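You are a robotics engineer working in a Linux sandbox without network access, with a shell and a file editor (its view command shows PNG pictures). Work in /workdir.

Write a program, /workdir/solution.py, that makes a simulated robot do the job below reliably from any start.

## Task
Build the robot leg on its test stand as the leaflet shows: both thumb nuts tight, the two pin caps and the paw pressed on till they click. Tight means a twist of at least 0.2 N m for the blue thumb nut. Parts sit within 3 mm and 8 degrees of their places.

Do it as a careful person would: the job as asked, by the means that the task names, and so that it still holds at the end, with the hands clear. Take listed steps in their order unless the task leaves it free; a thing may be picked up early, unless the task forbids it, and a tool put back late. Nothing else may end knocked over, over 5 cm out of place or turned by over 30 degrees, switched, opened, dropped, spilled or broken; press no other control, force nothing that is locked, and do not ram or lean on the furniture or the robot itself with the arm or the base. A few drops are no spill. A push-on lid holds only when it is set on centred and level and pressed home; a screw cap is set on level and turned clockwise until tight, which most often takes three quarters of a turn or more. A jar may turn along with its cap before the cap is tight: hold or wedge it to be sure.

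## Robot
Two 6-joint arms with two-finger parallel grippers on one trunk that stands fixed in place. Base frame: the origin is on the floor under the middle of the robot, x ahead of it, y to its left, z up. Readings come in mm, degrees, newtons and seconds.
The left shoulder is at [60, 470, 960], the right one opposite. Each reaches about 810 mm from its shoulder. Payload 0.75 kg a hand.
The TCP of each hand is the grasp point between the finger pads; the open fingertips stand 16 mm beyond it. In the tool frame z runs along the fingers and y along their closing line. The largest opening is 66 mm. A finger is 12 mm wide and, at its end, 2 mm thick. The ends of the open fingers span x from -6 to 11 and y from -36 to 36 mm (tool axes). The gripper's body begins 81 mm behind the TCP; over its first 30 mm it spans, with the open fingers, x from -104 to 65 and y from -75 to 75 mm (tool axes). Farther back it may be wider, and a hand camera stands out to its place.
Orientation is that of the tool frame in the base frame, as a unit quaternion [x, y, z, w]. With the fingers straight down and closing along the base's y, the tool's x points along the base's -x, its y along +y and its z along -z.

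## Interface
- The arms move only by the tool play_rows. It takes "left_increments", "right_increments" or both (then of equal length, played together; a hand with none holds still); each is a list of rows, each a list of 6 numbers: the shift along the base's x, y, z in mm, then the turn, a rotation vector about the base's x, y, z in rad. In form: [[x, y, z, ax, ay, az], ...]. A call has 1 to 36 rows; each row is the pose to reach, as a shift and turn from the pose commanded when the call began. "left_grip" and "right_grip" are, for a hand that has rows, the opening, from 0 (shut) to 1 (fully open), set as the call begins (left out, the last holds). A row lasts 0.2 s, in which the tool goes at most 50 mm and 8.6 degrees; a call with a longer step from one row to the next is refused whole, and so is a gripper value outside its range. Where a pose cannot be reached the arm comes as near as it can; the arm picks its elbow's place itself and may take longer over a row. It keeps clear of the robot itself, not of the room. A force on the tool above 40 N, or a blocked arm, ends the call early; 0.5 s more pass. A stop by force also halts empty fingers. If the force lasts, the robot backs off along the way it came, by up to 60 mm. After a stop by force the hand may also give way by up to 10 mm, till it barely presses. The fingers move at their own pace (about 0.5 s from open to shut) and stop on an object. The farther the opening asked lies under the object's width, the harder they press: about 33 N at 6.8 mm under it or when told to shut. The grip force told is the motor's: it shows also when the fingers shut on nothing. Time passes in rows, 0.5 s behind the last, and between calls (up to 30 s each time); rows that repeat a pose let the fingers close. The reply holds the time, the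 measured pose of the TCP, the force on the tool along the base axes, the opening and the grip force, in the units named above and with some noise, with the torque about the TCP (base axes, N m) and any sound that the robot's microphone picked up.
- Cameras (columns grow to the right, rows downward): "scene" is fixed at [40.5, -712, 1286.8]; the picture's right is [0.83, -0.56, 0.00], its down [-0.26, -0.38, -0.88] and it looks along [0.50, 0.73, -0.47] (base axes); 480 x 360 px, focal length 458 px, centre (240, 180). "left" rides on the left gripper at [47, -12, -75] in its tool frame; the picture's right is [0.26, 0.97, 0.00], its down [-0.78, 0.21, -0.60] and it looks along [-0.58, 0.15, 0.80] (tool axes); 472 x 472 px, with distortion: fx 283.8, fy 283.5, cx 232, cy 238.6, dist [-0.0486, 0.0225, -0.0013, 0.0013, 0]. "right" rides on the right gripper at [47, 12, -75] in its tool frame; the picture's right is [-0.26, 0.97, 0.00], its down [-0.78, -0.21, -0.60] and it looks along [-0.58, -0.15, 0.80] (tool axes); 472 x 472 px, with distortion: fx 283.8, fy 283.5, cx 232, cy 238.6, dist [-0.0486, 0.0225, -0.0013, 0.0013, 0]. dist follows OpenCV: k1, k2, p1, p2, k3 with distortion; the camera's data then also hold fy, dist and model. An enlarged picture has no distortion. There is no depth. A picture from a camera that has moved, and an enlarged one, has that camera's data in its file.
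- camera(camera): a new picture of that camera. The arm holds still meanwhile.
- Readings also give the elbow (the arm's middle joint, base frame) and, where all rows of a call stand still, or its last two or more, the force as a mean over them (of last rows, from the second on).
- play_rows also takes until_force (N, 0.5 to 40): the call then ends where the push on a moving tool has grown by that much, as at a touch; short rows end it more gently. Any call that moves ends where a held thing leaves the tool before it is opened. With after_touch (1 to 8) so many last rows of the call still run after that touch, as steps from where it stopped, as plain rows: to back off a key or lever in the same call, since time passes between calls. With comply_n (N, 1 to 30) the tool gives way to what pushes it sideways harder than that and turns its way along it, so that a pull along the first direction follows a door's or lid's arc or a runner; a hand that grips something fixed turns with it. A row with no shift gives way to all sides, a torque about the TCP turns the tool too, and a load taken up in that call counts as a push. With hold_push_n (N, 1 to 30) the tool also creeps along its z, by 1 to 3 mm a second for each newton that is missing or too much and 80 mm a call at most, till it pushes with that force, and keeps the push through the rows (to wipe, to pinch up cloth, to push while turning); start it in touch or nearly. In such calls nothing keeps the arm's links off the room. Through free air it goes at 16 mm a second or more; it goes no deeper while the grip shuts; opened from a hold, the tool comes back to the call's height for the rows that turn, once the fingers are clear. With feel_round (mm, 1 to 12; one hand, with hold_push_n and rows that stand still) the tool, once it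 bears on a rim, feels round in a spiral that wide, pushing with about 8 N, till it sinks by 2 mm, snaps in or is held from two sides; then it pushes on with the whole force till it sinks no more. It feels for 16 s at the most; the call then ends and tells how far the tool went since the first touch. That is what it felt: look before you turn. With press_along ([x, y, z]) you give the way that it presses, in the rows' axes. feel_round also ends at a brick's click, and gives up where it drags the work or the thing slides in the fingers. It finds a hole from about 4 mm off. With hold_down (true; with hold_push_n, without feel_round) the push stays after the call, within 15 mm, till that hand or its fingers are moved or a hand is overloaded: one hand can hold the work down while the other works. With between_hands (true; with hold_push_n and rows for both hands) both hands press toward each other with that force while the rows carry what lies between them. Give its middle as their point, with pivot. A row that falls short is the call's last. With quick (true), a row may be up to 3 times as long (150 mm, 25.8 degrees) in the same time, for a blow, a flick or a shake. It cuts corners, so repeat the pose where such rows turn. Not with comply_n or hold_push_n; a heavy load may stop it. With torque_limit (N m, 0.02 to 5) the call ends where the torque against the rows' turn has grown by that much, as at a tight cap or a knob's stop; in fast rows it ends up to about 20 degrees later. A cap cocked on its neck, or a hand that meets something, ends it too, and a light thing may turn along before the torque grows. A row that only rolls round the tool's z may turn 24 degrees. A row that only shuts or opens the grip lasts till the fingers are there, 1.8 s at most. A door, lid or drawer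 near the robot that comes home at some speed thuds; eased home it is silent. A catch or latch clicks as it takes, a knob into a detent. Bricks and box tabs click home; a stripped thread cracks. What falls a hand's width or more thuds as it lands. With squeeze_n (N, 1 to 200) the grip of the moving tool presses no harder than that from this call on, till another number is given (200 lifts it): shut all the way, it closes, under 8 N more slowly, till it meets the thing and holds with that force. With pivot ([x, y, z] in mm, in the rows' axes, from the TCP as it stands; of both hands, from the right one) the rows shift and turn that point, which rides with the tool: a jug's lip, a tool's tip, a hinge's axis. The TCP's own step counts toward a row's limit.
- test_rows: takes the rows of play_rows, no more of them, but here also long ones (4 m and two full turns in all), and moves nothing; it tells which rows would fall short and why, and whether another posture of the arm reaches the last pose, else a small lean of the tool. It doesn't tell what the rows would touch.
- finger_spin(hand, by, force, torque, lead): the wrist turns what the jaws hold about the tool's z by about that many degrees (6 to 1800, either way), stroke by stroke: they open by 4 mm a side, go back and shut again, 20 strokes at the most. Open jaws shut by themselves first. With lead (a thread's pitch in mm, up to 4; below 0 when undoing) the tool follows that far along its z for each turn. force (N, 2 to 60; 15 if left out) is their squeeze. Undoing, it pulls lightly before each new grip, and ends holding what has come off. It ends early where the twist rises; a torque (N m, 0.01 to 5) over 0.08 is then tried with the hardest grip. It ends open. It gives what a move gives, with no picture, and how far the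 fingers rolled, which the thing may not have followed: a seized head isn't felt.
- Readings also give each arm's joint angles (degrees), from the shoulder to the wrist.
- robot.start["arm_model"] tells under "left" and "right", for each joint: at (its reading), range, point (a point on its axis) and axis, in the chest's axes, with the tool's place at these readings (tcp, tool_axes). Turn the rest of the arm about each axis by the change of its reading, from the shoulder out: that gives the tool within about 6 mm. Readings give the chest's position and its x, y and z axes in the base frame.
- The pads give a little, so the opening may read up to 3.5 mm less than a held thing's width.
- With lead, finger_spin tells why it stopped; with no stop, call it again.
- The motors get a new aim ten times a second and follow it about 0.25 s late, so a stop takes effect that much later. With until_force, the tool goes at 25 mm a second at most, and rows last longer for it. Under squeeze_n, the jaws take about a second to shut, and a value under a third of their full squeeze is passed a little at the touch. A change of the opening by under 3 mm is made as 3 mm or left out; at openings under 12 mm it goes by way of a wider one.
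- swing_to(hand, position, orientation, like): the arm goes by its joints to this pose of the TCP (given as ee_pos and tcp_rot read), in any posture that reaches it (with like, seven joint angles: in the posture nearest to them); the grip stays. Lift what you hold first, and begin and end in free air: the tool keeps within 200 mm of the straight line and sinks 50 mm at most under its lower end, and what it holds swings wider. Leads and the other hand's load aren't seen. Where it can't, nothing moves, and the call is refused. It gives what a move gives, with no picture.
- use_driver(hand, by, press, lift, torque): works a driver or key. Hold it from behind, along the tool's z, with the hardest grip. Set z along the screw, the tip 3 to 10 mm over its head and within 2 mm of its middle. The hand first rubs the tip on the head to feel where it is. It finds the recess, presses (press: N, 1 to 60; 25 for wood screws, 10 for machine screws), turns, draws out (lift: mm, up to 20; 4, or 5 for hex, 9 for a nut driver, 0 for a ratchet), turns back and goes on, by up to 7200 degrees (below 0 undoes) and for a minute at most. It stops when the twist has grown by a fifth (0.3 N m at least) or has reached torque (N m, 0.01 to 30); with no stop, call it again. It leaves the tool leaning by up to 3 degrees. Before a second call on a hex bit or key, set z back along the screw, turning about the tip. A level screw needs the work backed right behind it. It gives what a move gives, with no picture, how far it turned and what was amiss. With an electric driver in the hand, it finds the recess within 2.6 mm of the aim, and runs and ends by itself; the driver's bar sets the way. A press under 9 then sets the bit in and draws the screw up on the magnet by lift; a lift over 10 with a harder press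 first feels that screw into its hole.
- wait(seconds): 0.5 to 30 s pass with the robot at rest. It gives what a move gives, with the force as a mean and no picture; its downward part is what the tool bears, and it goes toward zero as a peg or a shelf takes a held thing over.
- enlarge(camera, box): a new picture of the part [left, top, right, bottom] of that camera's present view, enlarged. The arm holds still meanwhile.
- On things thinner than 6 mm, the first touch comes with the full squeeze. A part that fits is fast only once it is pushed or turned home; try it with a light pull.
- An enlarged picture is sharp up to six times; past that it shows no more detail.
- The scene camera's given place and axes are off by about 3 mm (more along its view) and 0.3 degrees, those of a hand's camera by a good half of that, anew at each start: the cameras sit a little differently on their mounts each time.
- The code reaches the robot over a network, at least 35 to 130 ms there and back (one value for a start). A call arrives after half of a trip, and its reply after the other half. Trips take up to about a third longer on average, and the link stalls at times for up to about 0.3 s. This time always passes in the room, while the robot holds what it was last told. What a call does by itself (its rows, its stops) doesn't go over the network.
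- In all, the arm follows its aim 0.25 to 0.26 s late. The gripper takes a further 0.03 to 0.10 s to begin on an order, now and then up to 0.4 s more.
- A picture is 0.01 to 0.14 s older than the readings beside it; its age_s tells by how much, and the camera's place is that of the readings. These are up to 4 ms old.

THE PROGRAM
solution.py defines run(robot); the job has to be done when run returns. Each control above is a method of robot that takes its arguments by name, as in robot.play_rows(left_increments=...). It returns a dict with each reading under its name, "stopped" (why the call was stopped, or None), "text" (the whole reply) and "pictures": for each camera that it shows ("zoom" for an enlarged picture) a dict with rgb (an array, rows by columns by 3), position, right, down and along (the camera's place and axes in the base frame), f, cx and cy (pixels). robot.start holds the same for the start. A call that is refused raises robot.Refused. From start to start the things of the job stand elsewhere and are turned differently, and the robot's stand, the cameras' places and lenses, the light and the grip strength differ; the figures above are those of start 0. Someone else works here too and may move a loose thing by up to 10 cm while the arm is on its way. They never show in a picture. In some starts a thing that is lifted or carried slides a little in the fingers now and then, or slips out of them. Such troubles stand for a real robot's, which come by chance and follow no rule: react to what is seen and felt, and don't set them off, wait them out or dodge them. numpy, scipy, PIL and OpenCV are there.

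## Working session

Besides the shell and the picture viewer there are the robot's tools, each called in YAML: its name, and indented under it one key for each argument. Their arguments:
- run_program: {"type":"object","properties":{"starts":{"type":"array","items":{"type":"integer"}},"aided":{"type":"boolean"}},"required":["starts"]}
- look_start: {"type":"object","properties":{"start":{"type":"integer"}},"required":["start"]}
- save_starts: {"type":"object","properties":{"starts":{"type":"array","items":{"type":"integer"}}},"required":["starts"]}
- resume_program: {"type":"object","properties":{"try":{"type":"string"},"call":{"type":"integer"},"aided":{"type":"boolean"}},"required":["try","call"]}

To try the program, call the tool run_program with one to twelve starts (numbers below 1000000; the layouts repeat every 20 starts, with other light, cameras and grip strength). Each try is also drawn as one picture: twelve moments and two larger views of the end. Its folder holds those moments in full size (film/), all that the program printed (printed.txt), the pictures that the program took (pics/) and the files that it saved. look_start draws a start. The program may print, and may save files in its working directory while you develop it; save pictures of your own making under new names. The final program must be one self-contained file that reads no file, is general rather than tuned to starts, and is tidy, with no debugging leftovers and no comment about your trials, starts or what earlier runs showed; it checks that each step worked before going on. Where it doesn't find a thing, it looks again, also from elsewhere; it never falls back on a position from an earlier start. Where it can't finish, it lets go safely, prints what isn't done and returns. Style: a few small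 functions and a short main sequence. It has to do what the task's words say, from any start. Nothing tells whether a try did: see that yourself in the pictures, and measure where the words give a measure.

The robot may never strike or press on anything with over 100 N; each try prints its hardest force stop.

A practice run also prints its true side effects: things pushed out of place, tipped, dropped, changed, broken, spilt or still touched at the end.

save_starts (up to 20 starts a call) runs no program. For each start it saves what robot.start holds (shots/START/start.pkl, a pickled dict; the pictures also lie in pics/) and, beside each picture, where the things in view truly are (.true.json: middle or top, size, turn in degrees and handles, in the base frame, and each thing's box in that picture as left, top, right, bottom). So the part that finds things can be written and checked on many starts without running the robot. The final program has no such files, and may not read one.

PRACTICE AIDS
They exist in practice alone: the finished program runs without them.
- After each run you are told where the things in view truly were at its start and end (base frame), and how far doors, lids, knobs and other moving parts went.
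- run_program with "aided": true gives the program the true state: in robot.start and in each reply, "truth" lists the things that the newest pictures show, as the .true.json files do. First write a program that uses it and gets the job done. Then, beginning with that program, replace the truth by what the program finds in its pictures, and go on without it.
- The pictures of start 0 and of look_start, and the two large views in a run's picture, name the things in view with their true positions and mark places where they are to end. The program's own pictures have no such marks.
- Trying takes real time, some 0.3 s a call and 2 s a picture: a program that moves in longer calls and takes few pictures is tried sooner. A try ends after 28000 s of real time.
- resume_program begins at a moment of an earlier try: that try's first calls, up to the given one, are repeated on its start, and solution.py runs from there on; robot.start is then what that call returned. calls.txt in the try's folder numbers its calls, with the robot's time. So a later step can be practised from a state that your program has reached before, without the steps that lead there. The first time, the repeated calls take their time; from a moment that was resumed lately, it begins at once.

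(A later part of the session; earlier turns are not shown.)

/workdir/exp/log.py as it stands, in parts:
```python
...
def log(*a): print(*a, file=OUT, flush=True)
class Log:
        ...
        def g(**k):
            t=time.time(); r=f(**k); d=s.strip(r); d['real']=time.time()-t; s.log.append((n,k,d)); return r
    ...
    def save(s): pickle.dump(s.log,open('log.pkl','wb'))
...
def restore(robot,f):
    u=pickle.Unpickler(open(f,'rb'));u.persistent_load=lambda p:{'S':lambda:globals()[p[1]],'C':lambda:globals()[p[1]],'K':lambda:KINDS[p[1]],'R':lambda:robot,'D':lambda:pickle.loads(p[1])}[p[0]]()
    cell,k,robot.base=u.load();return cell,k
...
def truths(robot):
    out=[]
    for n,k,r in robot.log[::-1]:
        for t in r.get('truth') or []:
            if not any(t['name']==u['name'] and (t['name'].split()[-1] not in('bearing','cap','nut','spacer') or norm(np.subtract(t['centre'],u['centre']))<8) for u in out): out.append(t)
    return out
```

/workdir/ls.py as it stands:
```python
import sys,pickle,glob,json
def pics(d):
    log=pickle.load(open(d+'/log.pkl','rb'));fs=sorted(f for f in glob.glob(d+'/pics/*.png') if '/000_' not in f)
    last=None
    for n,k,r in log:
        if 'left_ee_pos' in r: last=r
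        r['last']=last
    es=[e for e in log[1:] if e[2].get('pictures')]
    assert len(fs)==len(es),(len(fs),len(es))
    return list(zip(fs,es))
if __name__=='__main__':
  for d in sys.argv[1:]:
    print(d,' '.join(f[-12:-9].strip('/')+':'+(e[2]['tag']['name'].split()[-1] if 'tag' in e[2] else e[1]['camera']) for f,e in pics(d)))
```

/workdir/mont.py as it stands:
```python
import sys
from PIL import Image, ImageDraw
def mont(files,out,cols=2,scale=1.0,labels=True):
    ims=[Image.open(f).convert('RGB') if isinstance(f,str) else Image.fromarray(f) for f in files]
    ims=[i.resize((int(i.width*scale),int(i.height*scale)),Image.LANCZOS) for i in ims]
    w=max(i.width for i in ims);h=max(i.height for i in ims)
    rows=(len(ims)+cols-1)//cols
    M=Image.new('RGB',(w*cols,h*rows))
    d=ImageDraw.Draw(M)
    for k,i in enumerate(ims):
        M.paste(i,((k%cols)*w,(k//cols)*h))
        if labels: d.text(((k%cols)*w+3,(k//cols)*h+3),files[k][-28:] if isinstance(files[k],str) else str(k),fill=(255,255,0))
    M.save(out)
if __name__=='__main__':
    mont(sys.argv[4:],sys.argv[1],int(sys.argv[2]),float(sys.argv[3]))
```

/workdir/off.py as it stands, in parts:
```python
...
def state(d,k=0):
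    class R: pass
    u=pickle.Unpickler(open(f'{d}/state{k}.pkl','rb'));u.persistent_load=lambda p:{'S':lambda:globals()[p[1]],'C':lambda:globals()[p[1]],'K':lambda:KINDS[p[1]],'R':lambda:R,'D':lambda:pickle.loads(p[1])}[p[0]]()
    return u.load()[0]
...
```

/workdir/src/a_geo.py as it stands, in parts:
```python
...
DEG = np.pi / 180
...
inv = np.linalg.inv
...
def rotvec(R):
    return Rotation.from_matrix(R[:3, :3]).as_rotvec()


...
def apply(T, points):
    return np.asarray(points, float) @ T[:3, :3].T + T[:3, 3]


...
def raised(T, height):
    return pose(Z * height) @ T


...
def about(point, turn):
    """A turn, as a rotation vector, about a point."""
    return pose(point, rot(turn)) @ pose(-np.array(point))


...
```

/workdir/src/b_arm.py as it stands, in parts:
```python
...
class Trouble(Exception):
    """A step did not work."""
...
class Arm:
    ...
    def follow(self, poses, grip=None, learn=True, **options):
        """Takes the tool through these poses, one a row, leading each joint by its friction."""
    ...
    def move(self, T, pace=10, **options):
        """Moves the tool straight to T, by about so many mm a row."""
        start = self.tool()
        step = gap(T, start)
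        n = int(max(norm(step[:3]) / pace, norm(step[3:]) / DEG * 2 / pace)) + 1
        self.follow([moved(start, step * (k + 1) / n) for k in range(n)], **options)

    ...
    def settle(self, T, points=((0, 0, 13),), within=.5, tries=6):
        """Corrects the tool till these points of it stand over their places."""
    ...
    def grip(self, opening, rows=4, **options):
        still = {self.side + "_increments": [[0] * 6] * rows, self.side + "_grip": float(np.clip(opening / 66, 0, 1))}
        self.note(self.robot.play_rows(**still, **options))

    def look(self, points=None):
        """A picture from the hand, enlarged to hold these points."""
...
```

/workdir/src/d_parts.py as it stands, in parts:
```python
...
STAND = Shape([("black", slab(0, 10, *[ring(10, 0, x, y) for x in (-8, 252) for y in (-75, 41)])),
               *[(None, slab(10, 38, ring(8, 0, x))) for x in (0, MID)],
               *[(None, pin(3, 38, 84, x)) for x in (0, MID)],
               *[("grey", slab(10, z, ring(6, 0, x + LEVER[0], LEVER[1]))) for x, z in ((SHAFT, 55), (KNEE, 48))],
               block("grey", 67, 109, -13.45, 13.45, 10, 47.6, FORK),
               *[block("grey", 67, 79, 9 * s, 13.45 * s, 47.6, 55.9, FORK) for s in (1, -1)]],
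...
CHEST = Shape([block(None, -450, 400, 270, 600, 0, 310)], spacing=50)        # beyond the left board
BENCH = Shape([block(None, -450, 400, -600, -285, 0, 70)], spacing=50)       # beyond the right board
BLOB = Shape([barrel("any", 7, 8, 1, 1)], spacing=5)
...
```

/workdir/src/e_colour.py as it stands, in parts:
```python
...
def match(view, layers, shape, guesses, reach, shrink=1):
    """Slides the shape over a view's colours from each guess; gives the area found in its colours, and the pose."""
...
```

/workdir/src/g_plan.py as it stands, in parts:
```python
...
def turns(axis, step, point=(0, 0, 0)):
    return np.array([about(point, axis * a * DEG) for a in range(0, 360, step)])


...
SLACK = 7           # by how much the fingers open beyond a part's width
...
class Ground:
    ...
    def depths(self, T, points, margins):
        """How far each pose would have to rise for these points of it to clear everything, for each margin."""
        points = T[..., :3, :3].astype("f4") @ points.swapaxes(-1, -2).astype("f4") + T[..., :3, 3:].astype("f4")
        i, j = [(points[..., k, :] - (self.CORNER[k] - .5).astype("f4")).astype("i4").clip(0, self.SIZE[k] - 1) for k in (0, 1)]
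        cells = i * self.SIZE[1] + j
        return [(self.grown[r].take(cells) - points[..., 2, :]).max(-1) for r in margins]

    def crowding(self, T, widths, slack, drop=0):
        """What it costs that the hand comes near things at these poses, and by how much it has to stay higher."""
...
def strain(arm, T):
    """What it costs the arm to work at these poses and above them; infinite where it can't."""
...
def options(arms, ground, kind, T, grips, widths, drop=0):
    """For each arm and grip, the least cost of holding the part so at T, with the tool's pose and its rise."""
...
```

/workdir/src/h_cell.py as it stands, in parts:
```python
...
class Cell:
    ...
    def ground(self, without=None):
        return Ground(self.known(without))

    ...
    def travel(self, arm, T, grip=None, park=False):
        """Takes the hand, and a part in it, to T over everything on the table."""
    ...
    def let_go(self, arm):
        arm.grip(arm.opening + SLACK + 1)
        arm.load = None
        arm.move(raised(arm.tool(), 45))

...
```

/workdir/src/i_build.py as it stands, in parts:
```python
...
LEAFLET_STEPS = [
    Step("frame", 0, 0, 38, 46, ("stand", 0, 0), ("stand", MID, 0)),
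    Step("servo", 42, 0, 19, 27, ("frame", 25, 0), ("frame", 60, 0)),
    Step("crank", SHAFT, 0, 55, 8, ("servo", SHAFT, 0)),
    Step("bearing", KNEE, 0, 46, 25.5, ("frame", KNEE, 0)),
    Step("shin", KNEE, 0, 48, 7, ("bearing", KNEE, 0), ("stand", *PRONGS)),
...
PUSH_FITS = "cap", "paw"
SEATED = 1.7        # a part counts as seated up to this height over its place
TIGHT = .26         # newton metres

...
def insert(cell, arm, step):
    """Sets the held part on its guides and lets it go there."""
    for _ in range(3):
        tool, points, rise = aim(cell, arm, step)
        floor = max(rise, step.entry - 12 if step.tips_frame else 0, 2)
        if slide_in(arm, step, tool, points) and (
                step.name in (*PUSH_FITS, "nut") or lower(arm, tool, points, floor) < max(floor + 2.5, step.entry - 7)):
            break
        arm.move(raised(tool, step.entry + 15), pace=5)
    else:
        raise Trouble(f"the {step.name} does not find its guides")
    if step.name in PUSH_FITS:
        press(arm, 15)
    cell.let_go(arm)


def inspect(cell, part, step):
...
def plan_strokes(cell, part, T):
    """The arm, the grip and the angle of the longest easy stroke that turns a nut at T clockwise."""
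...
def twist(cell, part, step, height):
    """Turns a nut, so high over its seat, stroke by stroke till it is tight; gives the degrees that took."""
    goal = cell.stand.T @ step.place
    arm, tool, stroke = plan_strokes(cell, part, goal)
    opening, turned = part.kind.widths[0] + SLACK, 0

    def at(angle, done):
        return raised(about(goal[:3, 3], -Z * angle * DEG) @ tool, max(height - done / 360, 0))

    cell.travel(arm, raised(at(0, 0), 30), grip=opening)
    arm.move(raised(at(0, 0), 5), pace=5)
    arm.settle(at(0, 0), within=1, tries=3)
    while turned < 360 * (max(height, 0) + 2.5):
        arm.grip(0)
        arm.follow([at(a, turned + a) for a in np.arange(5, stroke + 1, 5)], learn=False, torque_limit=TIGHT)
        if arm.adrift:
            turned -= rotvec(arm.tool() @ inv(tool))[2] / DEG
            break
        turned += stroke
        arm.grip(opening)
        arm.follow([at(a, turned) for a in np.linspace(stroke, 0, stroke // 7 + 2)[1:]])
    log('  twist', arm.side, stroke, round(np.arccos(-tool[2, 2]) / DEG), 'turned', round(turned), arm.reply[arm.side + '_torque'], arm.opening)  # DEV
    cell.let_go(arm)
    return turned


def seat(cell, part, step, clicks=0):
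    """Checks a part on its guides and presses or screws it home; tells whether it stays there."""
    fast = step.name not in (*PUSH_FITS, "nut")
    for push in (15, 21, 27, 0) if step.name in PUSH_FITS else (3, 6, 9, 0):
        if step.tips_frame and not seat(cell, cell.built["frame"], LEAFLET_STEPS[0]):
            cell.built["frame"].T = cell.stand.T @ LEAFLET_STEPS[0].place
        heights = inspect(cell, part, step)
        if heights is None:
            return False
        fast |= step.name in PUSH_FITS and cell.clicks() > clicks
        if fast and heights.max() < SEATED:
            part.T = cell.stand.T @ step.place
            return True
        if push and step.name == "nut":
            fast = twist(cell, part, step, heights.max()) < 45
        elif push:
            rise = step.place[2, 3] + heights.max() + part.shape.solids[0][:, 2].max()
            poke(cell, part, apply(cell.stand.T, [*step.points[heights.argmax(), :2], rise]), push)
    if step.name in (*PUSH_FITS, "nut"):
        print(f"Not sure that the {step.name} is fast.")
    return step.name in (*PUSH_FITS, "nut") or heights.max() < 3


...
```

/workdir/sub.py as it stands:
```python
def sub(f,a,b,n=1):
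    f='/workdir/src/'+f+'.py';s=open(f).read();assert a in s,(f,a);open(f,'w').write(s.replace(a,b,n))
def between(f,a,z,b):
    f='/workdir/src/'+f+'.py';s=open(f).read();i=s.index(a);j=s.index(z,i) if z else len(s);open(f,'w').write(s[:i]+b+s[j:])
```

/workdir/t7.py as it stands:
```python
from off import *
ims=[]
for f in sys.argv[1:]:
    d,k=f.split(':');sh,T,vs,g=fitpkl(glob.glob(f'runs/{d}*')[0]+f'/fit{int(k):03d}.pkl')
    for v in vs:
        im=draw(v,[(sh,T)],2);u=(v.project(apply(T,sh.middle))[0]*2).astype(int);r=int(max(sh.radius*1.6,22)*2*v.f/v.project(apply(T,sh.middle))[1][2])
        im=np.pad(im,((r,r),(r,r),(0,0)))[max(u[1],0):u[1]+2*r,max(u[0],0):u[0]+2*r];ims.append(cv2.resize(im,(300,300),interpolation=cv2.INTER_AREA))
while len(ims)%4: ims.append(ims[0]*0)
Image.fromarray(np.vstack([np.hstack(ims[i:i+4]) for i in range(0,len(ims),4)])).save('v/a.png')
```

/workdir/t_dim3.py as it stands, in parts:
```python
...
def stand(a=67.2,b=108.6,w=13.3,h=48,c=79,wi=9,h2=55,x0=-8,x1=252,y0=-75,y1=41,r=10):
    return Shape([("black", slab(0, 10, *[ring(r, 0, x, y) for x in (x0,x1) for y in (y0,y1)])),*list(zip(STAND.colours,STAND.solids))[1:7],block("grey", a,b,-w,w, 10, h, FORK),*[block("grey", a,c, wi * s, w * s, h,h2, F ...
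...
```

```bash
cd /workdir; cat > e.py <<'E'
from sub import *
sub('i_build','stroke by stroke till it is tight; gives the degrees that took."""','stroke by stroke; tells whether it got tight."""')
sub('i_build','''            turned -= rotvec(arm.tool() @ inv(tool))[2] / DEG
            break
''','''            break
''')
sub('i_build','''    cell.let_go(arm)
    return turned
''','''    tight = arm.adrift
    cell.let_go(arm)
    return tight
''')
sub('i_build','''    fast = step.name not in (*PUSH_FITS, "nut")
''','''    fast, tight = step.name not in (*PUSH_FITS, "nut"), 0
''')
sub('i_build','''            fast = twist(cell, part, step, heights.max()) < 45
''','''            tight += twist(cell, part, step, heights.max())
            fast = tight >= 2
''')
E
python e.py; grep "STATE 13" runs/031_start70/out.txt; cat > exp/nut.py <<'E'

def run(robot):
    robot=ROBOT[0]=Log(robot);cell,k=restore(robot,'/workdir/runs/031_start70/state13.pkl')
    step=LEAFLET_STEPS[12];part=cell.built['nut'];goal=cell.stand.T@step.place
    arm,tool,stroke=plan_strokes(cell,part,goal);opening=part.kind.widths[0]+SLACK
    def at(a): return about(goal[:3,3],-Z*a*DEG)@tool
    def yaw(): arm.look();return [t['yaw'] for t in truths(robot) if 'nut' in t['name'] and t['centre'][2]>800]
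    cell.travel(arm,raised(at(0),30),grip=opening);arm.move(raised(at(0),5),pace=5);arm.settle(at(0),within=1,tries=3)
    def sweep_(angles):
        o=[]
        for a in angles:
            arm.follow([at(a)]*2,learn=False);o.append(round(arm.reply['left_torque'][2]*100))
        return o
    log('free',sweep_(range(2,12,2)),sweep_(range(8,-2,-2)),yaw())
    arm.grip(0);log(arm.opening,arm.reply['left_grip_force'])
    log('cw',sweep_(np.arange(1,70,1.5)),yaw())
    log('ccw',sweep_(np.arange(68,48,-1.)),yaw())
    robot.save()
E
./mk nut
```

```text
STATE 13 call 1009 t 1399 cpu 287
```

resume_program:
  try: "031_start70"
  call: 1009
  aided: true

```text
start 70: the program ran to its end; ended at 2648 s after 84 calls; force stops 0; side effects: leg nut is still touched; picture: runs/033_start70/film.png
truly, at the start (base frame, mm): leg test stand middle [395.0, 67.0, 782.0], turned -19.0 degrees; dark thigh frame middle [349.0, 331.0, 776.0], turned -87.0 degrees; purple knee servo middle [373.0, -251.0, 773.0], turned 39.0 degrees; orange crank middle [428.0, -169.0, 761.0], turned 34.0 degrees; small knee bearing middle [322.0, -89.0, 743.0], turned -21.0 degrees; small knee bearing middle [291.0, -177.0, 743.0], turned -170.0 degrees; pale shin middle [538.0, 338.0, 765.0], turned -47.0 degrees; orange link rod middle [407.0, 333.0, 762.0], turned -87.0 degrees; aluminium spacer middle [498.0, -265.0, 761.0], turned 23.0 degrees; aluminium spacer middle [501.0, -223.0, 761.0], turned -90.0 degrees; white thigh cover middle [463.0, 337.0, 762.0], turned -87.0 degrees; white pin cap middle [498.0, -146.0, 756.0], turned 126.0 degrees; white pin cap middle [545.0, -381.0, 745.0], turned 164.0 degrees; blue thumb nut middle [534.0, -102.0, 747.0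], turned -51.0 degrees; blue thumb nut middle [639.0, -247.0, 747.0], turned 34.0 degrees; black rubber paw middle [364.0, -328.0, 760.0], turned 121.0 degrees
truly, at the end (base frame, mm): leg test stand middle [394.0, 67.0, 782.0], turned -19.0 degrees; dark thigh frame middle [363.0, 96.0, 795.0], turned -19.0 degrees; purple knee servo middle [324.0, 109.0, 781.0], turned -19.0 degrees; orange crank middle [332.0, 118.0, 805.0], turned -19.0 degrees; small knee bearing middle [442.0, 69.0, 800.0], turned -50.0 degrees; small knee bearing middle [442.0, 69.0, 790.0], turned 70.0 degrees; pale shin middle [467.0, 38.0, 802.0], turned -20.0 degrees; orange link rod middle [385.0, 116.0, 806.0], turned -18.0 degrees; aluminium spacer middle [385.0, 88.0, 796.0], turned -159.0 degrees; aluminium spacer middle [284.0, 122.0, 796.0], turned 111.0 degrees; white thigh cover middle [363.0, 96.0, 809.0], turned -19.0 degrees; white pin cap middle [439.0, 97.0, 815.0], turned -113.0 degrees; white pin cap middle [330.0, 134.0, 815.0], turned -22.0 degrees; blue thumb nut middle [284.0, 122.0, 819.0], turned -80.0 degrees; blue thumb nut middle [639.0, -247.0, 747.0], turned 34.0 degrees; black rubber paw middle [364.0, -328.0, 760.0], turned 121.0 degrees
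```

```bash
cd /workdir; cat runs/033*/out.txt
```

```text
free [8, 4, 7, 3, 7] [-9, -5, -7, -2, -1] [-85.0]
24.3 26.9
cw [22, 27, 24, 24, 34, 38, 31, 30, 34, 32, 29, 27, 26, 22, 28, 20, 27, 23, 17, 10, 9, 15, 18, 24, 30, 21, 36, 35, 23, 28, 31, 34, 32, 34, 28, 21, 23, 28, 27, 19, 10, 20, 17, 12, 19, 26] [-93.0]
ccw [-8, -27, -29, -30, -34, -35, -43, -35, -42, -30, -37, -21, -28, -31, -23, -25, -32, -30, -21, -24] [-80.0]
```

```bash
cd /workdir; cat > e.py <<'E'
from sub import *
sub('i_build','stroke by stroke; tells whether it got tight."""','stroke by stroke till the twist stops the hand or the fingers slip."""')
sub('i_build','''    tight = arm.adrift
    cell.let_go(arm)
    return tight
''','''    cell.let_go(arm)
''')
sub('i_build','''    fast, tight = step.name not in (*PUSH_FITS, "nut"), 0
''','''    fast = step.name not in (*PUSH_FITS, "nut")
''')
sub('i_build','''            tight += twist(cell, part, step, heights.max())
            fast = tight >= 2
''','''            twist(cell, part, step, heights.max())
            fast = heights.max() < SEATED
''')
sub('i_build','TIGHT = .26 ','TIGHT = .33 ')
sub('i_build','(max(height, 0) + 2.5):\n        arm.grip(0)\n','(max(height, 0) + 1.5):\n        arm.grip(0)\n        if abs(arm.opening + SLACK - opening) > 4:\n            raise Trouble("the fingers missed the nut")\n')
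E
python e.py; ./mk full
```

```text
(no output)
```

run_program:
  starts: [82,83,84,93,94,99]
  aided: true

```text
start 82: the program ran to its end; ended at 1037 s after 349 calls; force stops 0; side effects: none; picture: runs/034_start82/film.png
truly, at the start (base frame, mm): leg test stand middle [469.0, 106.0, 782.0], turned -42.0 degrees; dark thigh frame middle [406.0, 434.0, 776.0], turned -97.0 degrees; purple knee servo middle [375.0, -156.0, 773.0], turned 159.0 degrees; orange crank middle [478.0, -230.0, 761.0], turned -8.0 degrees; small knee bearing middle [557.0, -130.0, 754.0], turned 56.0 degrees; small knee bearing middle [470.0, -72.0, 754.0], turned -118.0 degrees; pale shin middle [594.0, 409.0, 765.0], turned -57.0 degrees; orange link rod middle [464.0, 427.0, 762.0], turned -97.0 degrees; aluminium spacer middle [351.0, -201.0, 750.0], turned -53.0 degrees; aluminium spacer middle [376.0, -238.0, 761.0], turned 100.0 degrees; white thigh cover middle [519.0, 421.0, 762.0], turned -97.0 degrees; white pin cap middle [504.0, -163.0, 756.0], turned 49.0 degrees; white pin cap middle [341.0, -293.0, 745.0], turned -89.0 degrees; blue thumb nut middle [660.0, -115.0, 747.0], turned -135.0 degrees; blue thumb nut middle [571.0, -258.0, 758.0], turned -85.0 degrees; black rubber paw middle [422.0, -327.0, 756.0], turned -143.0 degrees
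truly, at the end (base frame, mm): leg test stand middle [469.0, 106.0, 782.0], turned -42.0 degrees; dark thigh frame middle [451.0, 145.0, 795.0], turned -42.0 degrees; purple knee servo middle [420.0, 173.0, 781.0], turned -42.0 degrees; orange crank middle [432.0, 178.0, 805.0], turned -42.0 degrees; small knee bearing middle [348.0, -17.0, 743.0], turned 135.0 degrees; small knee bearing middle [470.0, -72.0, 754.0], turned -118.0 degrees; pale shin middle [594.0, 409.0, 765.0], turned -57.0 degrees; orange link rod middle [464.0, 427.0, 762.0], turned -97.0 degrees; aluminium spacer middle [351.0, -201.0, 750.0], turned -53.0 degrees; aluminium spacer middle [376.0, -238.0, 761.0], turned 100.0 degrees; white thigh cover middle [519.0, 421.0, 762.0], turned -97.0 degrees; white pin cap middle [504.0, -163.0, 756.0], turned 49.0 degrees; white pin cap middle [341.0, -293.0, 745.0], turned -89.0 degrees; blue thumb nut middle [571.0, -258.0, 758.0], turned -85.0 degrees; black rubber paw middle [422.0, -327.0, 756.0], turned -143.0 degrees; leg frame board middle [507.0, 422.0, 753.0], turned -97.0 degrees
Trying again: no way to grip the bearing.
Trying again: no way to grip the bearing.
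Trying again: no way to grip the bearing.
Trying again: no way to grip the bearing.
Trying again: no way to grip the bearing.
Trying again: no way to grip the bearing.
GIVE UP 3 the bearing could not be fitted

start 83: the program ran to its end; ended at 2970 s after 1119 calls; force stops 0; side effects: none; picture: runs/034_start83/film.png
truly, at the start (base frame, mm): leg test stand middle [471.0, 170.0, 782.0], turned -172.0 degrees; dark thigh frame middle [399.0, 452.0, 776.0], turned -98.0 degrees; purple knee servo middle [530.0, -200.0, 773.0], turned 37.0 degrees; orange crank middle [397.0, 26.0, 750.0], turned 58.0 degrees; small knee bearing middle [360.0, -189.0, 750.0], turned 119.0 degrees; small knee bearing middle [367.0, -146.0, 754.0], turned 7.0 degrees; pale shin middle [587.0, 423.0, 765.0], turned -58.0 degrees; orange link rod middle [457.0, 443.0, 762.0], turned -98.0 degrees; aluminium spacer middle [485.0, -67.0, 761.0], turned -133.0 degrees; aluminium spacer middle [419.0, -126.0, 761.0], turned -116.0 degrees; white thigh cover middle [512.0, 436.0, 762.0], turned -98.0 degrees; white pin cap middle [372.0, -81.0, 756.0], turned -44.0 degrees; white pin cap middle [552.0, -251.0, 756.0], turned 32.0 degrees; blue thumb nut middle [622.0, -84.0, 758.0], turned 91.0 degrees; blue thumb nut middle [610.0, -249.0, 758.0], turned -4.0 degrees; black rubber paw middle [370.0, -250.0, 760.0], turned 135.0 degrees
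truly, at the end (base frame, mm): leg test stand middle [472.0, 172.0, 782.0], turned -172.0 degrees; dark thigh frame middle [512.0, 161.0, 795.0], turned -172.0 degrees; purple knee servo middle [553.0, 167.0, 781.0], turned -172.0 degrees; orange crank middle [549.0, 155.0, 805.0], turned -173.0 degrees; small knee bearing middle [429.0, 149.0, 800.0], turned -23.0 degrees; small knee bearing middle [429.0, 149.0, 789.0], turned 115.0 degrees; pale shin middle [392.0, 166.0, 802.0], turned -173.0 degrees; orange link rod middle [501.0, 134.0, 806.0], turned 8.0 degrees; aluminium spacer middle [489.0, 158.0, 796.0], turned 138.0 degrees; aluminium spacer middle [595.0, 173.0, 796.0], turned -120.0 degrees; white thigh cover middle [512.0, 161.0, 809.0], turned -172.0 degrees; white pin cap middle [557.0, 142.0, 815.0], turned 24.0 degrees; white pin cap middle [444.0, 125.0, 815.0], turned 27.0 degrees; blue thumb nut middle [595.0, 172.0, 819.0], turned -173.0 degrees; blue thumb nut middle [489.0, 157.0, 819.0], turned -97.0 degrees; black rubber paw middle [345.0, 203.0, 812.0], turned 76.0 degrees

start 84: the program ran to its end; ended at 2851 s after 1127 calls; force stops 0; side effects: none; picture: runs/034_start84/film.png
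truly, at the start (base frame, mm): leg test stand middle [470.0, 60.0, 782.0], turned -86.0 degrees; dark thigh frame middle [351.0, 363.0, 776.0], turned -93.0 degrees; purple knee servo middle [380.0, -218.0, 773.0], turned -167.0 degrees; orange crank middle [374.0, -264.0, 761.0], turned -87.0 degrees; small knee bearing middle [492.0, -307.0, 754.0], turned -158.0 degrees; small knee bearing middle [341.0, -112.0, 743.0], turned -8.0 degrees; pale shin middle [540.0, 351.0, 765.0], turned -53.0 degrees; orange link rod middle [409.0, 359.0, 762.0], turned -93.0 degrees; aluminium spacer middle [383.0, -111.0, 747.0], turned 7.0 degrees; aluminium spacer middle [363.0, -77.0, 750.0], turned 112.0 degrees; white thigh cover middle [465.0, 357.0, 762.0], turned -93.0 degrees; white pin cap middle [494.0, -265.0, 756.0], turned -98.0 degrees; white pin cap middle [470.0, -356.0, 756.0], turned 109.0 degrees; blue thumb nut middle [595.0, -97.0, 747.0], turned -84.0 degrees; blue thumb nut middle [529.0, -151.0, 758.0], turned 95.0 degrees; black rubber paw middle [384.0, -328.0, 760.0], turned 61.0 degrees
truly, at the end (base frame, mm): leg test stand middle [470.0, 60.0, 782.0], turned -86.0 degrees; dark thigh frame middle [485.0, 99.0, 795.0], turned -86.0 degrees; purple knee servo middle [482.0, 141.0, 781.0], turned -86.0 degrees; small knee bearing middle [490.0, 16.0, 800.0], turned 143.0 degrees; pale shin middle [471.0, -20.0, 802.0], turned -87.0 degrees; orange link rod middle [511.0, 86.0, 806.0], turned 94.0 degrees; aluminium spacer middle [486.0, 76.0, 796.0], turned 102.0 degrees; aluminium spacer middle [479.0, 183.0, 796.0], turned -75.0 degrees; white thigh cover middle [484.0, 99.0, 809.0], turned -86.0 degrees; white pin cap middle [507.0,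 144.0, 815.0], turned 135.0 degrees; white pin cap middle [515.0, 29.0, 815.0], turned -8.0 degrees; blue thumb nut middle [479.0, 183.0, 819.0], turned 16.0 degrees; blue thumb nut middle [486.0, 76.0, 819.0], turned 19.0 degrees; black rubber paw middle [430.0, -64.0, 812.0], turned 26.0 degrees; leg frame board middle [453.0, 357.0, 753.0], turned -93.0 degrees

start 93: the program ran to its end; ended at 3657 s after 1207 calls; force stops 0; side effects: leg thigh on the floor; picture: runs/034_start93/film.png
truly, at the start (base frame, mm): leg test stand middle [545.0, 35.0, 782.0], turned -168.0 degrees; dark thigh frame middle [448.0, 350.0, 776.0], turned -95.0 degrees; purple knee servo middle [511.0, -253.0, 773.0], turned 34.0 degrees; orange crank middle [395.0, -278.0, 756.0], turned -116.0 degrees; small knee bearing middle [590.0, -212.0, 754.0], turned 174.0 degrees; small knee bearing middle [471.0, -121.0, 754.0], turned -96.0 degrees; pale shin middle [636.0, 330.0, 765.0], turned -55.0 degrees; orange link rod middle [505.0, 344.0, 762.0], turned -95.0 degrees; aluminium spacer middle [574.0, -129.0, 761.0], turned 84.0 degrees; aluminium spacer middle [572.0, -257.0, 761.0], turned 151.0 degrees; white thigh cover middle [561.0, 340.0, 762.0], turned -95.0 degrees; white pin cap middle [386.0, -154.0, 745.0], turned 158.0 degrees; white pin cap middle [622.0, -384.0, 745.0], turned 96.0 degrees; blue thumb nut middle [653.0, -201.0, 758.0], turned 78.0 degrees; blue thumb nut middle [640.0, -245.0, 758.0], turned -90.0 degrees; black rubber paw middle [517.0, -366.0, 760.0], turned -101.0 degrees
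truly, at the end (base frame, mm): leg test stand middle [553.0, 27.0, 782.0], turned -171.0 degrees; dark thigh frame middle [291.0, -99.0, 17.0], turned -90.0 degrees; purple knee servo middle [511.0, -253.0, 773.0], turned 34.0 degrees; orange crank middle [395.0, -278.0, 756.0], turned -116.0 degrees; small knee bearing middle [590.0, -212.0, 754.0], turned 174.0 degrees; small knee bearing middle [471.0, -121.0, 754.0], turned -96.0 degrees; pale shin middle [636.0, 330.0, 765.0], turned -55.0 degrees; orange link rod middle [505.0, 344.0, 762.0], turned -95.0 degrees; aluminium spacer middle [574.0, -129.0, 761.0], turned 84.0 degrees; aluminium spacer middle [572.0, -257.0, 761.0], turned 151.0 degrees; white thigh cover middle [561.0, 340.0, 762.0], turned -95.0 degrees; white pin cap middle [386.0, -154.0, 745.0], turned 158.0 degrees; white pin cap middle [622.0, -384.0, 745.0], turned 96.0 degrees; blue thumb nut middle [653.0, -201.0, 758.0], turned 78.0 degrees; blue thumb nut middle [640.0, -245.0, 758.0], turned -90.0 degrees; black rubber paw middle [517.0, -366.0, 760.0], turned -101.0 degrees
Trying again: no frame is to be seen.
Trying again: no frame is to be seen.
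Trying again: no frame is to be seen.
Trying again: no frame is to be seen.
Trying again: no frame is to be seen.
GIVE UP 0 the frame could not be fitted

start 94: the program ran to its end; ended at 2396 s after 926 calls; force stops 0; side effects: none; picture: runs/034_start94/film.png
truly, at the start (base frame, mm): leg test stand middle [515.0, 50.0, 782.0], turned -90.0 degrees; dark thigh frame middle [397.0, 338.0, 776.0], turned -89.0 degrees; purple knee servo middle [379.0, -82.0, 762.0], turned 28.0 degrees; orange crank middle [366.0, -281.0, 761.0], turned -173.0 degrees; small knee bearing middle [518.0, -249.0, 754.0], turned 2.0 degrees; small knee bearing middle [413.0, -132.0, 754.0], turned -90.0 degrees; pale shin middle [586.0, 337.0, 765.0], turned -49.0 degrees; orange link rod middle [455.0, 338.0, 762.0], turned -89.0 degrees; aluminium spacer middle [377.0, -133.0, 761.0], turned 122.0 degrees; aluminium spacer middle [553.0, -251.0, 761.0], turned 178.0 degrees; white thigh cover middle [511.0, 339.0, 762.0], turned -89.0 degrees; white pin cap middle [354.0, -229.0, 745.0], turned 155.0 degrees; white pin cap middle [614.0, -384.0, 745.0], turned 25.0 degrees; blue thumb nut middle [614.0, -111.0, 751.0], turned -66.0 degrees; blue thumb nut middle [593.0, -320.0, 758.0], turned -174.0 degrees; black rubber paw middle [401.0, -338.0, 760.0], turned -150.0 degrees
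truly, at the end (base frame, mm): leg test stand middle [515.0, 50.0, 782.0], turned -90.0 degrees; dark thigh frame middle [532.0, 89.0, 795.0], turned -90.0 degrees; purple knee servo middle [532.0, 130.0, 781.0], turned -89.0 degrees; orange crank middle [543.0, 125.0, 805.0], turned -89.0 degrees; small knee bearing middle [532.0, 5.0, 800.0], turned -150.0 degrees; pale shin middle [511.0, -29.0, 802.0], turned -90.0 degrees; orange link rod middle [557.0, 75.0, 806.0], turned 91.0 degrees; aluminium spacer middle [532.0, 172.0, 796.0], turned 143.0 degrees; aluminium spacer middle [532.0, 66.0, 796.0], turned -173.0 degrees; white thigh cover middle [532.0, 89.0, 809.0], turned -90.0 degrees; white pin cap middle [557.0, 133.0, 815.0], turned -107.0 degrees; white pin cap middle [558.0, 17.0, 815.0], turned -93.0 degrees; blue thumb nut middle [532.0, 172.0, 819.0], turned 161.0 degrees; black rubber paw middle [401.0, -338.0, 760.0], turned -150.0 degrees; leg frame board middle [499.0, 338.0, 753.0], turned -89.0 degrees
Trying again: no way to grip the nut.
Trying again: no way to grip the nut.
Trying again: no way to grip the nut.
Trying again: no way to grip the nut.
Trying again: no way to grip the nut.
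Trying again: no way to grip the nut.
GIVE UP 13 the nut could not be fitted

start 99: the program ran to its end; ended at 3764 s after 1317 calls; force stops 0; side effects: none; picture: runs/034_start99/film.png
truly, at the start (base frame, mm): leg test stand middle [439.0, 69.0, 782.0], turned -167.0 degrees; dark thigh frame middle [353.0, 346.0, 776.0], turned -90.0 degrees; purple knee servo middle [409.0, -79.0, 765.0], turned 89.0 degrees; orange crank middle [369.0, -272.0, 761.0], turned -76.0 degrees; small knee bearing middle [294.0, -146.0, 743.0], turned -46.0 degrees; small knee bearing middle [509.0, -183.0, 754.0], turned 91.0 degrees; pale shin middle [543.0, 343.0, 765.0], turned -50.0 degrees; orange link rod middle [411.0, 345.0, 762.0], turned -90.0 degrees; aluminium spacer middle [423.0, -310.0, 761.0], turned 59.0 degrees; aluminium spacer middle [497.0, -125.0, 761.0], turned -108.0 degrees; white thigh cover middle [467.0, 346.0, 762.0], turned -90.0 degrees; white pin cap middle [460.0, -183.0, 756.0], turned 119.0 degrees; white pin cap middle [573.0, -377.0, 748.0], turned -2.0 degrees; blue thumb nut middle [630.0, -191.0, 747.0], turned -44.0 degrees; blue thumb nut middle [624.0, -259.0, 747.0], turned 163.0 degrees; black rubber paw middle [342.0, -347.0, 760.0], turned -71.0 degrees
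truly, at the end (base frame, mm): leg test stand middle [440.0, 68.0, 782.0], turned -167.0 degrees; dark thigh frame middle [481.0, 60.0, 795.0], turned -167.0 degrees; purple knee servo middle [521.0, 69.0, 781.0], turned -167.0 degrees; small knee bearing middle [399.0, 42.0, 800.0], turned 143.0 degrees; pale shin middle [361.0, 55.0, 802.0], turned -167.0 degrees; orange link rod middle [472.0, 32.0, 806.0], turned -167.0 degrees; aluminium spacer middle [563.0, 78.0, 796.0], turned 0.0 degrees; white thigh cover middle [481.0, 60.0, 809.0], turned -167.0 degrees; white pin cap middle [528.0, 45.0, 815.0], turned -144.0 degrees; white pin cap middle [417.0, 20.0, 815.0], turned -148.0 degrees; blue thumb nut middle [458.0, 55.0, 819.0], turned -56.0 degrees; blue thumb nut middle [563.0, 78.0, 819.0], turned 28.0 degrees; black rubber paw middle [310.0, 87.0, 812.0], turned 160.0 degrees; leg frame board middle [455.0, 345.0, 753.0], turned -90.0 degrees
```

```bash
cd /workdir; sed -i 's/| \.\/sq ${2:-110}; done/| grep -v "torque grew\\|heard snap" | uniq | .\/sq ${2:-110}; done/' rep; ./rep 034 100
```

```text
== runs/034_start82 4 STATE 3 call 315 t 939 cpu 267
3:TROUBLE no way to grip the bearing
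3:GIVE UP 3 the bearing could not be fitted
== runs/034_start83 16 STATE 15 call 1115 t 2329 cpu 410
5: poke left 0 [.6 1.1 -1.1 0 -0 .2]
12: twist left 110 20 turned 2200 [-.03, -.01, -.24] 24.4
12: twist left 110 20 turned 0 [-.06, -.1, -.22] 24.4
13: twist left 180 0 turned 2160 [-.05, -.01, -.19] 24.4
13: twist left 180 0 turned 0 [.11, .05, -.14] 24.4
15:DONE
== runs/034_start84 16 STATE 15 call 1124 t 2243 cpu 371
3: poke left 0 [.2 .5 -.8 .2 -0 -.1]
5: poke left 0 [-.6 -0 -1.5 .1 0 .2]
5: poke left 20 [1.4 -1.2 1.6 -.1 -.5 -.3]
12: twist left 180 0 turned 2340 [.1, .06, -.22] 24.6
12: twist left 180 0 turned 180 [-.1, -.06, -.13] 24.6
13: twist left 180 10 turned 2160 [-.05, -.11, -.25] 24.3
13: twist left 180 10 turned 180 [0, -.09, -.22] 24.3
15:DONE
== runs/034_start93 1 STATE 0 call 147 t 664 cpu 218
0: heard thud, thud
0:NOT SEATED
0:TROUBLE no frame is to be seen
0:GIVE UP 0 the frame could not be fitted
== runs/034_start94 14 STATE 13 call 923 t 1865 cpu 402
12: twist left 180 0 turned 2160 [.09, .05, -.28] 24.5
12: twist left 180 0 turned 0 [.07, .05, -.27] 24.5
13:TROUBLE no way to grip the nut
13:GIVE UP 13 the nut could not be fitted
== runs/034_start99 16 STATE 15 call 1314 t 2895 cpu 604
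3: poke left 20 [-.6 2.4 -5.2 .4 .6 .4]
12: twist left 110 30 turned 2200 [-.13, .07, -.22] 24.5
12: twist left 100 30 turned 0 [-.1, -.1, -.34] 24.5
13: twist left 180 10 turned 2160 [-.09, -.02, -.26] 24.5
13: twist left 180 10 turned 180 [-.14, -.02, -.21] 24.5
15:DONE
```

```bash
cd /workdir; ./sh 034_start82 3 4 130 | ./sq 130 | uniq | head -12; ./sh 034_start93 0 1 150 | ./sq 150 | uniq | head -44;  ./sh 034_start94 13 14 130 | ./sq 130 | uniq | head -3; grep "identify nut" runs/034_start94/out.txt | ./sq
```

```text
STATE 3 call 315 t 939 cpu 267
route bearing [2.8 2.6] [.6 1.6]
#39 measure bearing .59 375 [-.1 -.2 .5 -0 .4 -.1]
 at grip right [-.6 -1.1 -1.3 -.3 .4 -.2] tilt 10 [-2 -0 15]
 shut 20.4 22 26.6 [-.4 -1.3 -1.4]
#40 in hand bearing .57 /.68 310 [0 -0 .1 -.1 .4 -.1] 20.4
 down [-.2 -.1 .1 0 .2 -.1]
#41 identify bearing .65 [348.1 -10.1 742.4] 0
route bearing [inf inf] [.6 1.6]
TROUBLE no way to grip the bearing
route bearing [inf inf] [.6 1.6]
TROUBLE no way to grip the bearing
STATE 0 call 147 t 664 cpu 218
route frame [.1] [.1 0]
#16 measure frame .59 475 [.1 .1 .4 .1 0 -.1]
 at grip left [0 -.3 -.2 -.1 .1 -.1] tilt 10 [-17.4 0 1.4]
 shut 34.3 35 32.2 [.4 -.1 -.1]
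#17 in hand frame .75 /.68 441 [1.7 .1 0 -.2 0 0] 34.3
#18 in hand frame .63 /.68 441 [0 0 0 -0 -0 0] 34.3
#19 measure stand .11 234 [-2.5 .1 -.3 -0 0 .1]
#20 measure stand .21 83 [-2.2 -.1 -.4 0 0 -.3]
 guides [-2.4 .1 -.3 -2.7 -.1 -.4] rise 0 tilt 10
 settled [-.4 .2 50.3 -.4 .2 50.4] [3.4, -9.5, -1.6]
 r0.5 [.4 1.2 42.4 .4 1.2 42.2] [.2, -2.3, 1.7]
 lower 0 [.3 .9 1.1 .3 .9 .7] [-3.8, 10.5, .6]
 heard thud, thud
 stand .12 702 [-.6 -1.3 -.2]
#21 inspect frame .06 /.68 [-.3 .1 31.3 -.2 .2 34.3] [-1.6 -.3 0] TRUE [315 61 -778]
NOT SEATED
#22 identify frame .07 [285.2 -89.6 831.4] 2
area frame 1168 [593.6 4.3]
#23 identify frame .06 [567.2 -11.3 753.2] 179
area frame 926 [490 68.1]
#24 identify frame .11 [489.6 87.5 761.1] 11
area frame 896 [505.9 -15.6]
#25 identify frame .1 [509.2 -14.9 760.2] 1
area 96 [466 78]
#26 identify frame .24 [479.3 82.6 761.1] 0
area 95 [611.9 120]
#27 identify frame .11 [581.1 105 764.9] 0
area 94 [623.9 4.1]
#28 identify frame .02 [597.1 29.4 771.6] 176
area 92 [428.1 -41.9]
#29 identify frame .01 [466.1 -26.7 762.2] 0
area frame 1303 [595.6 -7.6]
#30 identify frame .08 [589.5 -25.4 762.5] 10
area frame 922 [494 58.1]
#31 identify frame .05 [476.4 17.8 775.7] 166
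area frame 852 [507.9 -21.6]
#32 identify frame .09 [511.8 -22.3 758.9] 1
area 99 [667.8 104]
#33 identify frame .04 [640.7 82.9 762.8] 0
area 95 [633.9 100]
#34 identify frame .13 [636.5 79.7 774.2] 13
area 94 [673.8 2.1]
#35 identify frame .02 [642.7 27.5 765.1] 0
STATE 13 call 923 t 1865 cpu 402
route nut [inf inf inf inf inf inf inf inf inf inf inf inf inf inf] [.1 .6]
TROUBLE no way to grip the nut
#8 identify nut .57 [597.4 -314 758.4] 0
#9 identify nut .38 [616.9 -103.8 751.1] 55
#16 identify nut .26 [499.6 -512.4 751] 130
#17 identify nut .07 [754.2 -505.2 756.4] 128
#106 identify nut .59 [354.4 -4.5 747.4] 0
```

```bash
cd /workdir; head -1 runs/034_start93/out.txt; python - <<'E'
from off import *
c=state('runs/034_start93');print(c.stand.T[:3,3],apply(c.stand.T,STAND.middle),np.arctan2(c.stand.T[1,0],c.stand.T[0,0])/DEG,[a.errors for a in c.arms])
E
python mont.py v/a.png 3 0.9 runs/034_start93/fit019.jpg runs/034_start93/fit020.jpg runs/034_start93/fit021.jpg
```

```text
agreed 0.8888888888888888 [722.5  42. ]
[289.88  -7.21 740.  ] [ 273.03 -129.23  782.  ] -89.92994417079855 [array([-0.26, -0.26, -0.78,  1.45,  1.12, -0.  , -2.12,  8.98, -2.58,  0.1 ,  0.48, -1.46, -0.86, -0.88, -0.19,  0.08,  0.01]), array([-0.1 ,  0.27,  0.35,  0.27,  1.26, -1.66,  2.13, -8.99,  4.62,  0.04, -0.1 ,  0.81,  0.72,  0.16,  0.1 , -0.13, -0.02])]
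```

View /workdir/v/a.png

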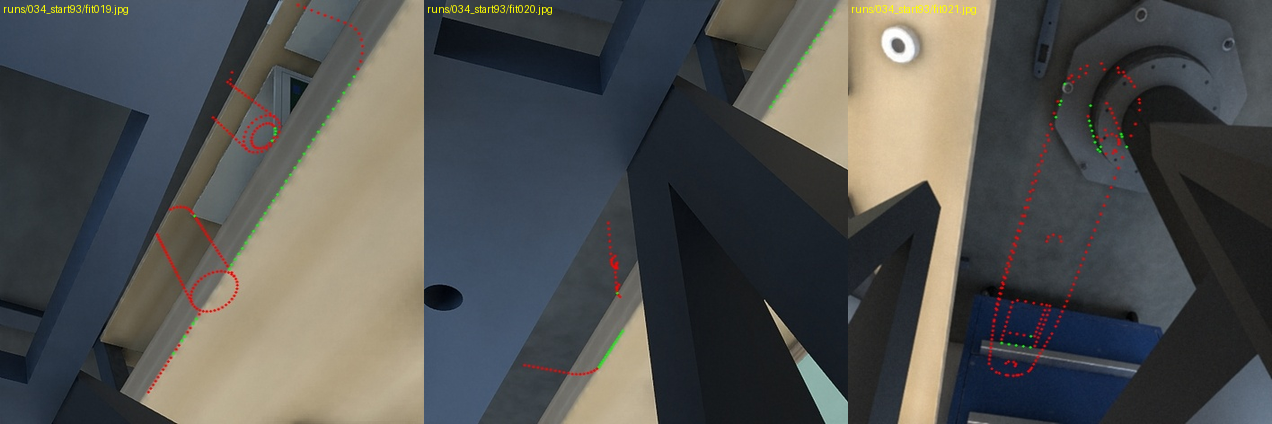

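```bash
cd /workdir; cat src/f_calib.py; python - <<'E'
import glob,re,collections,numpy as np
S=collections.defaultdict(list)
for f in glob.glob('/workdir/runs/03[1-4]*/out.txt'):
    L=open(f).read().split('\n')
    for i,l in enumerate(L):
        m=re.match(r'#\d+ measure (\w+) ([\d.]+) (\d+)',l)
        if m and any('guides' in x for x in L[i+1:i+3]): S[m.group(1)].append(float(m.group(2)))
        m=re.match(r'  stand ([\d.]+)',l)
        if m: S['track'].append(float(m.group(1)))
for k,v in S.items(): print(k,len(v),sorted(v)[:6],np.median(v))
E
python - <<'E'
from off import *
for d in sorted(glob.glob('runs/03[124]*')):
    c=state(d);m=np.mean([b.T[:2,3] for b in c.boards],0);print((apply(c.stand.T,STAND.middle)[:2]-m).round(),end='')
E
```

```text
# ---------------------------------------------------------------- calibration

ERROR_SIZES = np.r_[1, 1, 1.5, 3, 3, 3, 10, 10, 5, .5, .5, 2, 2, 2, .25, .25, .25]


class Thing:
    """Something on the table; its pose T is None while that is not known."""

    def __init__(self, name, shape, T=None):
        self.name, self.shape, self.T = name, shape, T


def sight(views, landmarks, search):
    """Where each view shows each landmark, from the camera, and how well that is known."""
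    sightings = []
    for view, (k, thing) in itertools.product(views, enumerate(landmarks)):
        if view.shows(apply(thing.T, thing.shape.probes)).mean() < .25:
            continue
        T, reach = thing.T, 3
        if search:
            turned = [T @ about(thing.shape.middle, Z * yaw * DEG) for yaw in (-6, -3, 0, 3, 6)]
            T, reach = max(match(view, [colour_map(view)], thing.shape, turned, search, 3), key=first)[1], 8
        others = [(other.shape, T @ inv(thing.T) @ other.T, 2) for other in landmarks if other is not thing]
        fit = Fit(thing.shape, T, [view], spread(reach, reach / 5), reach, others, finest=.5)
        if fit.score > .25:
            known = inv(inv(fit.information + spread(500, 50)) + inv(spread(.3, .07)))
            sightings.append((view, k, inv(view.T) @ fit.T, known))
    return sightings


def calibrate(arms, views, landmarks, sightings):
    """Fits the arms' errors and the landmarks' places to the sightings; gives the share that then agree."""
    size = 34 + 3 * len(landmarks)
    for tolerance in 30, 15, 8, 5, 4, 4:
        H = np.diag(np.r_[ERROR_SIZES, ERROR_SIZES, [100, 100, 1] * len(landmarks)] ** -2.)
        b = -H @ np.r_[arms[0].errors, arms[1].errors, np.zeros(size - 34)]
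        misses = []
        for view, k, seen, known in sightings:
            view.place()
            A, column = np.zeros((6, size)), 17 * arms.index(view.arm)
            A[:, column:column + 17] = view.arm.slopes(view.q, landmarks[k].T[:3, 3])
            A[[0, 1, 5], 34 + 3 * k + np.arange(3)] = -1
            miss = gap(landmarks[k].T, view.T @ seen)
            misses.append(np.sqrt(miss @ known @ miss))
            pull = A.T @ known / (1 + (misses[-1] / tolerance) ** 2) ** (1 + (tolerance < 10))
            H, b = H + pull @ A, b + pull @ miss
        step = np.linalg.solve(H, b)
        for arm, change in zip(arms, step[:34].reshape(2, 17)):
            arm.errors += change
        for thing, (x, y, turn) in zip(landmarks, step[34:].reshape(-1, 3)):
            thing.T = moved(thing.T, np.r_[x, y, 0, 0, 0, turn])
    for view in views:
        view.place()
    return np.mean(np.array(misses) < 4) if misses else 0
stand 93 [0.0, 0.11, 0.21, 0.3, 0.42, 0.42] 0.59
track 295 [0.12, 0.33, 0.33, 0.34, 0.37, 0.37] 0.53
frame 50 [0.18, 0.25, 0.44, 0.46, 0.48, 0.48] 0.6
servo 16 [0.34, 0.37, 0.37, 0.38, 0.4, 0.41] 0.435
bearing 15 [0.54, 0.57, 0.57, 0.6, 0.61, 0.62] 0.64
shin 39 [0.0, 0.0, 0.0, 0.0, 0.0, 0.41] 0.52
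crank 16 [0.32, 0.42, 0.43, 0.45, 0.47, 0.5] 0.52
rod 22 [0.39, 0.42, 0.44, 0.45, 0.48, 0.5] 0.535
cover 21 [0.53, 0.55, 0.56, 0.59, 0.63, 0.64] 0.71
[ 24. -67.][-9. 10.][-58.  22.][33. -5.][10. 14.][-41.  -9.][-37.  -7.][-32.  25.][8. 8.][-35.  16.][32.  1.][-37.  -7.][-32.  25.][8. 8.][-276. -178.][13.  4.][-16.  19.]
```

```bash
cd /workdir; cat > t9.py <<'E'
from off import *
c=state('runs/034_start94',13);p=[p for p in c.parts if p.name=='nut' and p.place is None][0];g=c.ground(p);k=p.kind
print(p.T,g.depths(p.T,p.shape.corners,[-3,1]))
for up in 0,1,2,3,5:
    cost,tools,r=options(c.arms,g,k,raised(p.T,up),k.grips,k.widths,0);print(up,cost.min(1),np.isfinite(cost).sum(1))
tools=(p.T@k.twins[:,None]@k.grips).reshape(-1,4,4);ok=(tools[:,2,2]<-.4)&(abs(tools[:,2,1])<.3);t=tools[ok]
cr,rise=g.crowding(t,np.full(len(t),25.8),SLACK,99);s=np.min([strain(a,t) for a in c.arms],0);print(len(t),np.isfinite(s).sum(),np.sort(rise[np.isfinite(s)])[:10],np.sort(rise)[:10])
E
python t9.py; python t7.py 034_start94:9; python mont.py v/b.png 1 1 runs/034_start94/fit009.jpg;  python mont.py v/a.png 2 1 v/a.png v/b.png
```

```text
[[   1.      0.01    0.01  616.88]
 [  -0.01    0.58    0.82 -109.88]
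 [   0.     -0.82    0.58  746.84]
 [   0.      0.      0.      1.  ]] [np.float32(0.47143555), np.float32(1.2969971)]
0 [inf inf] [0 0]
1 [inf inf] [0 0]
2 [inf inf] [0 0]
3 [inf inf] [0 0]
5 [inf inf] [0 0]
1801 168 [0. 0. 0. 0. 0. 0. 0. 0. 0. 0.] [0. 0. 0. 0. 0. 0. 0. 0. 0. 0.]
```

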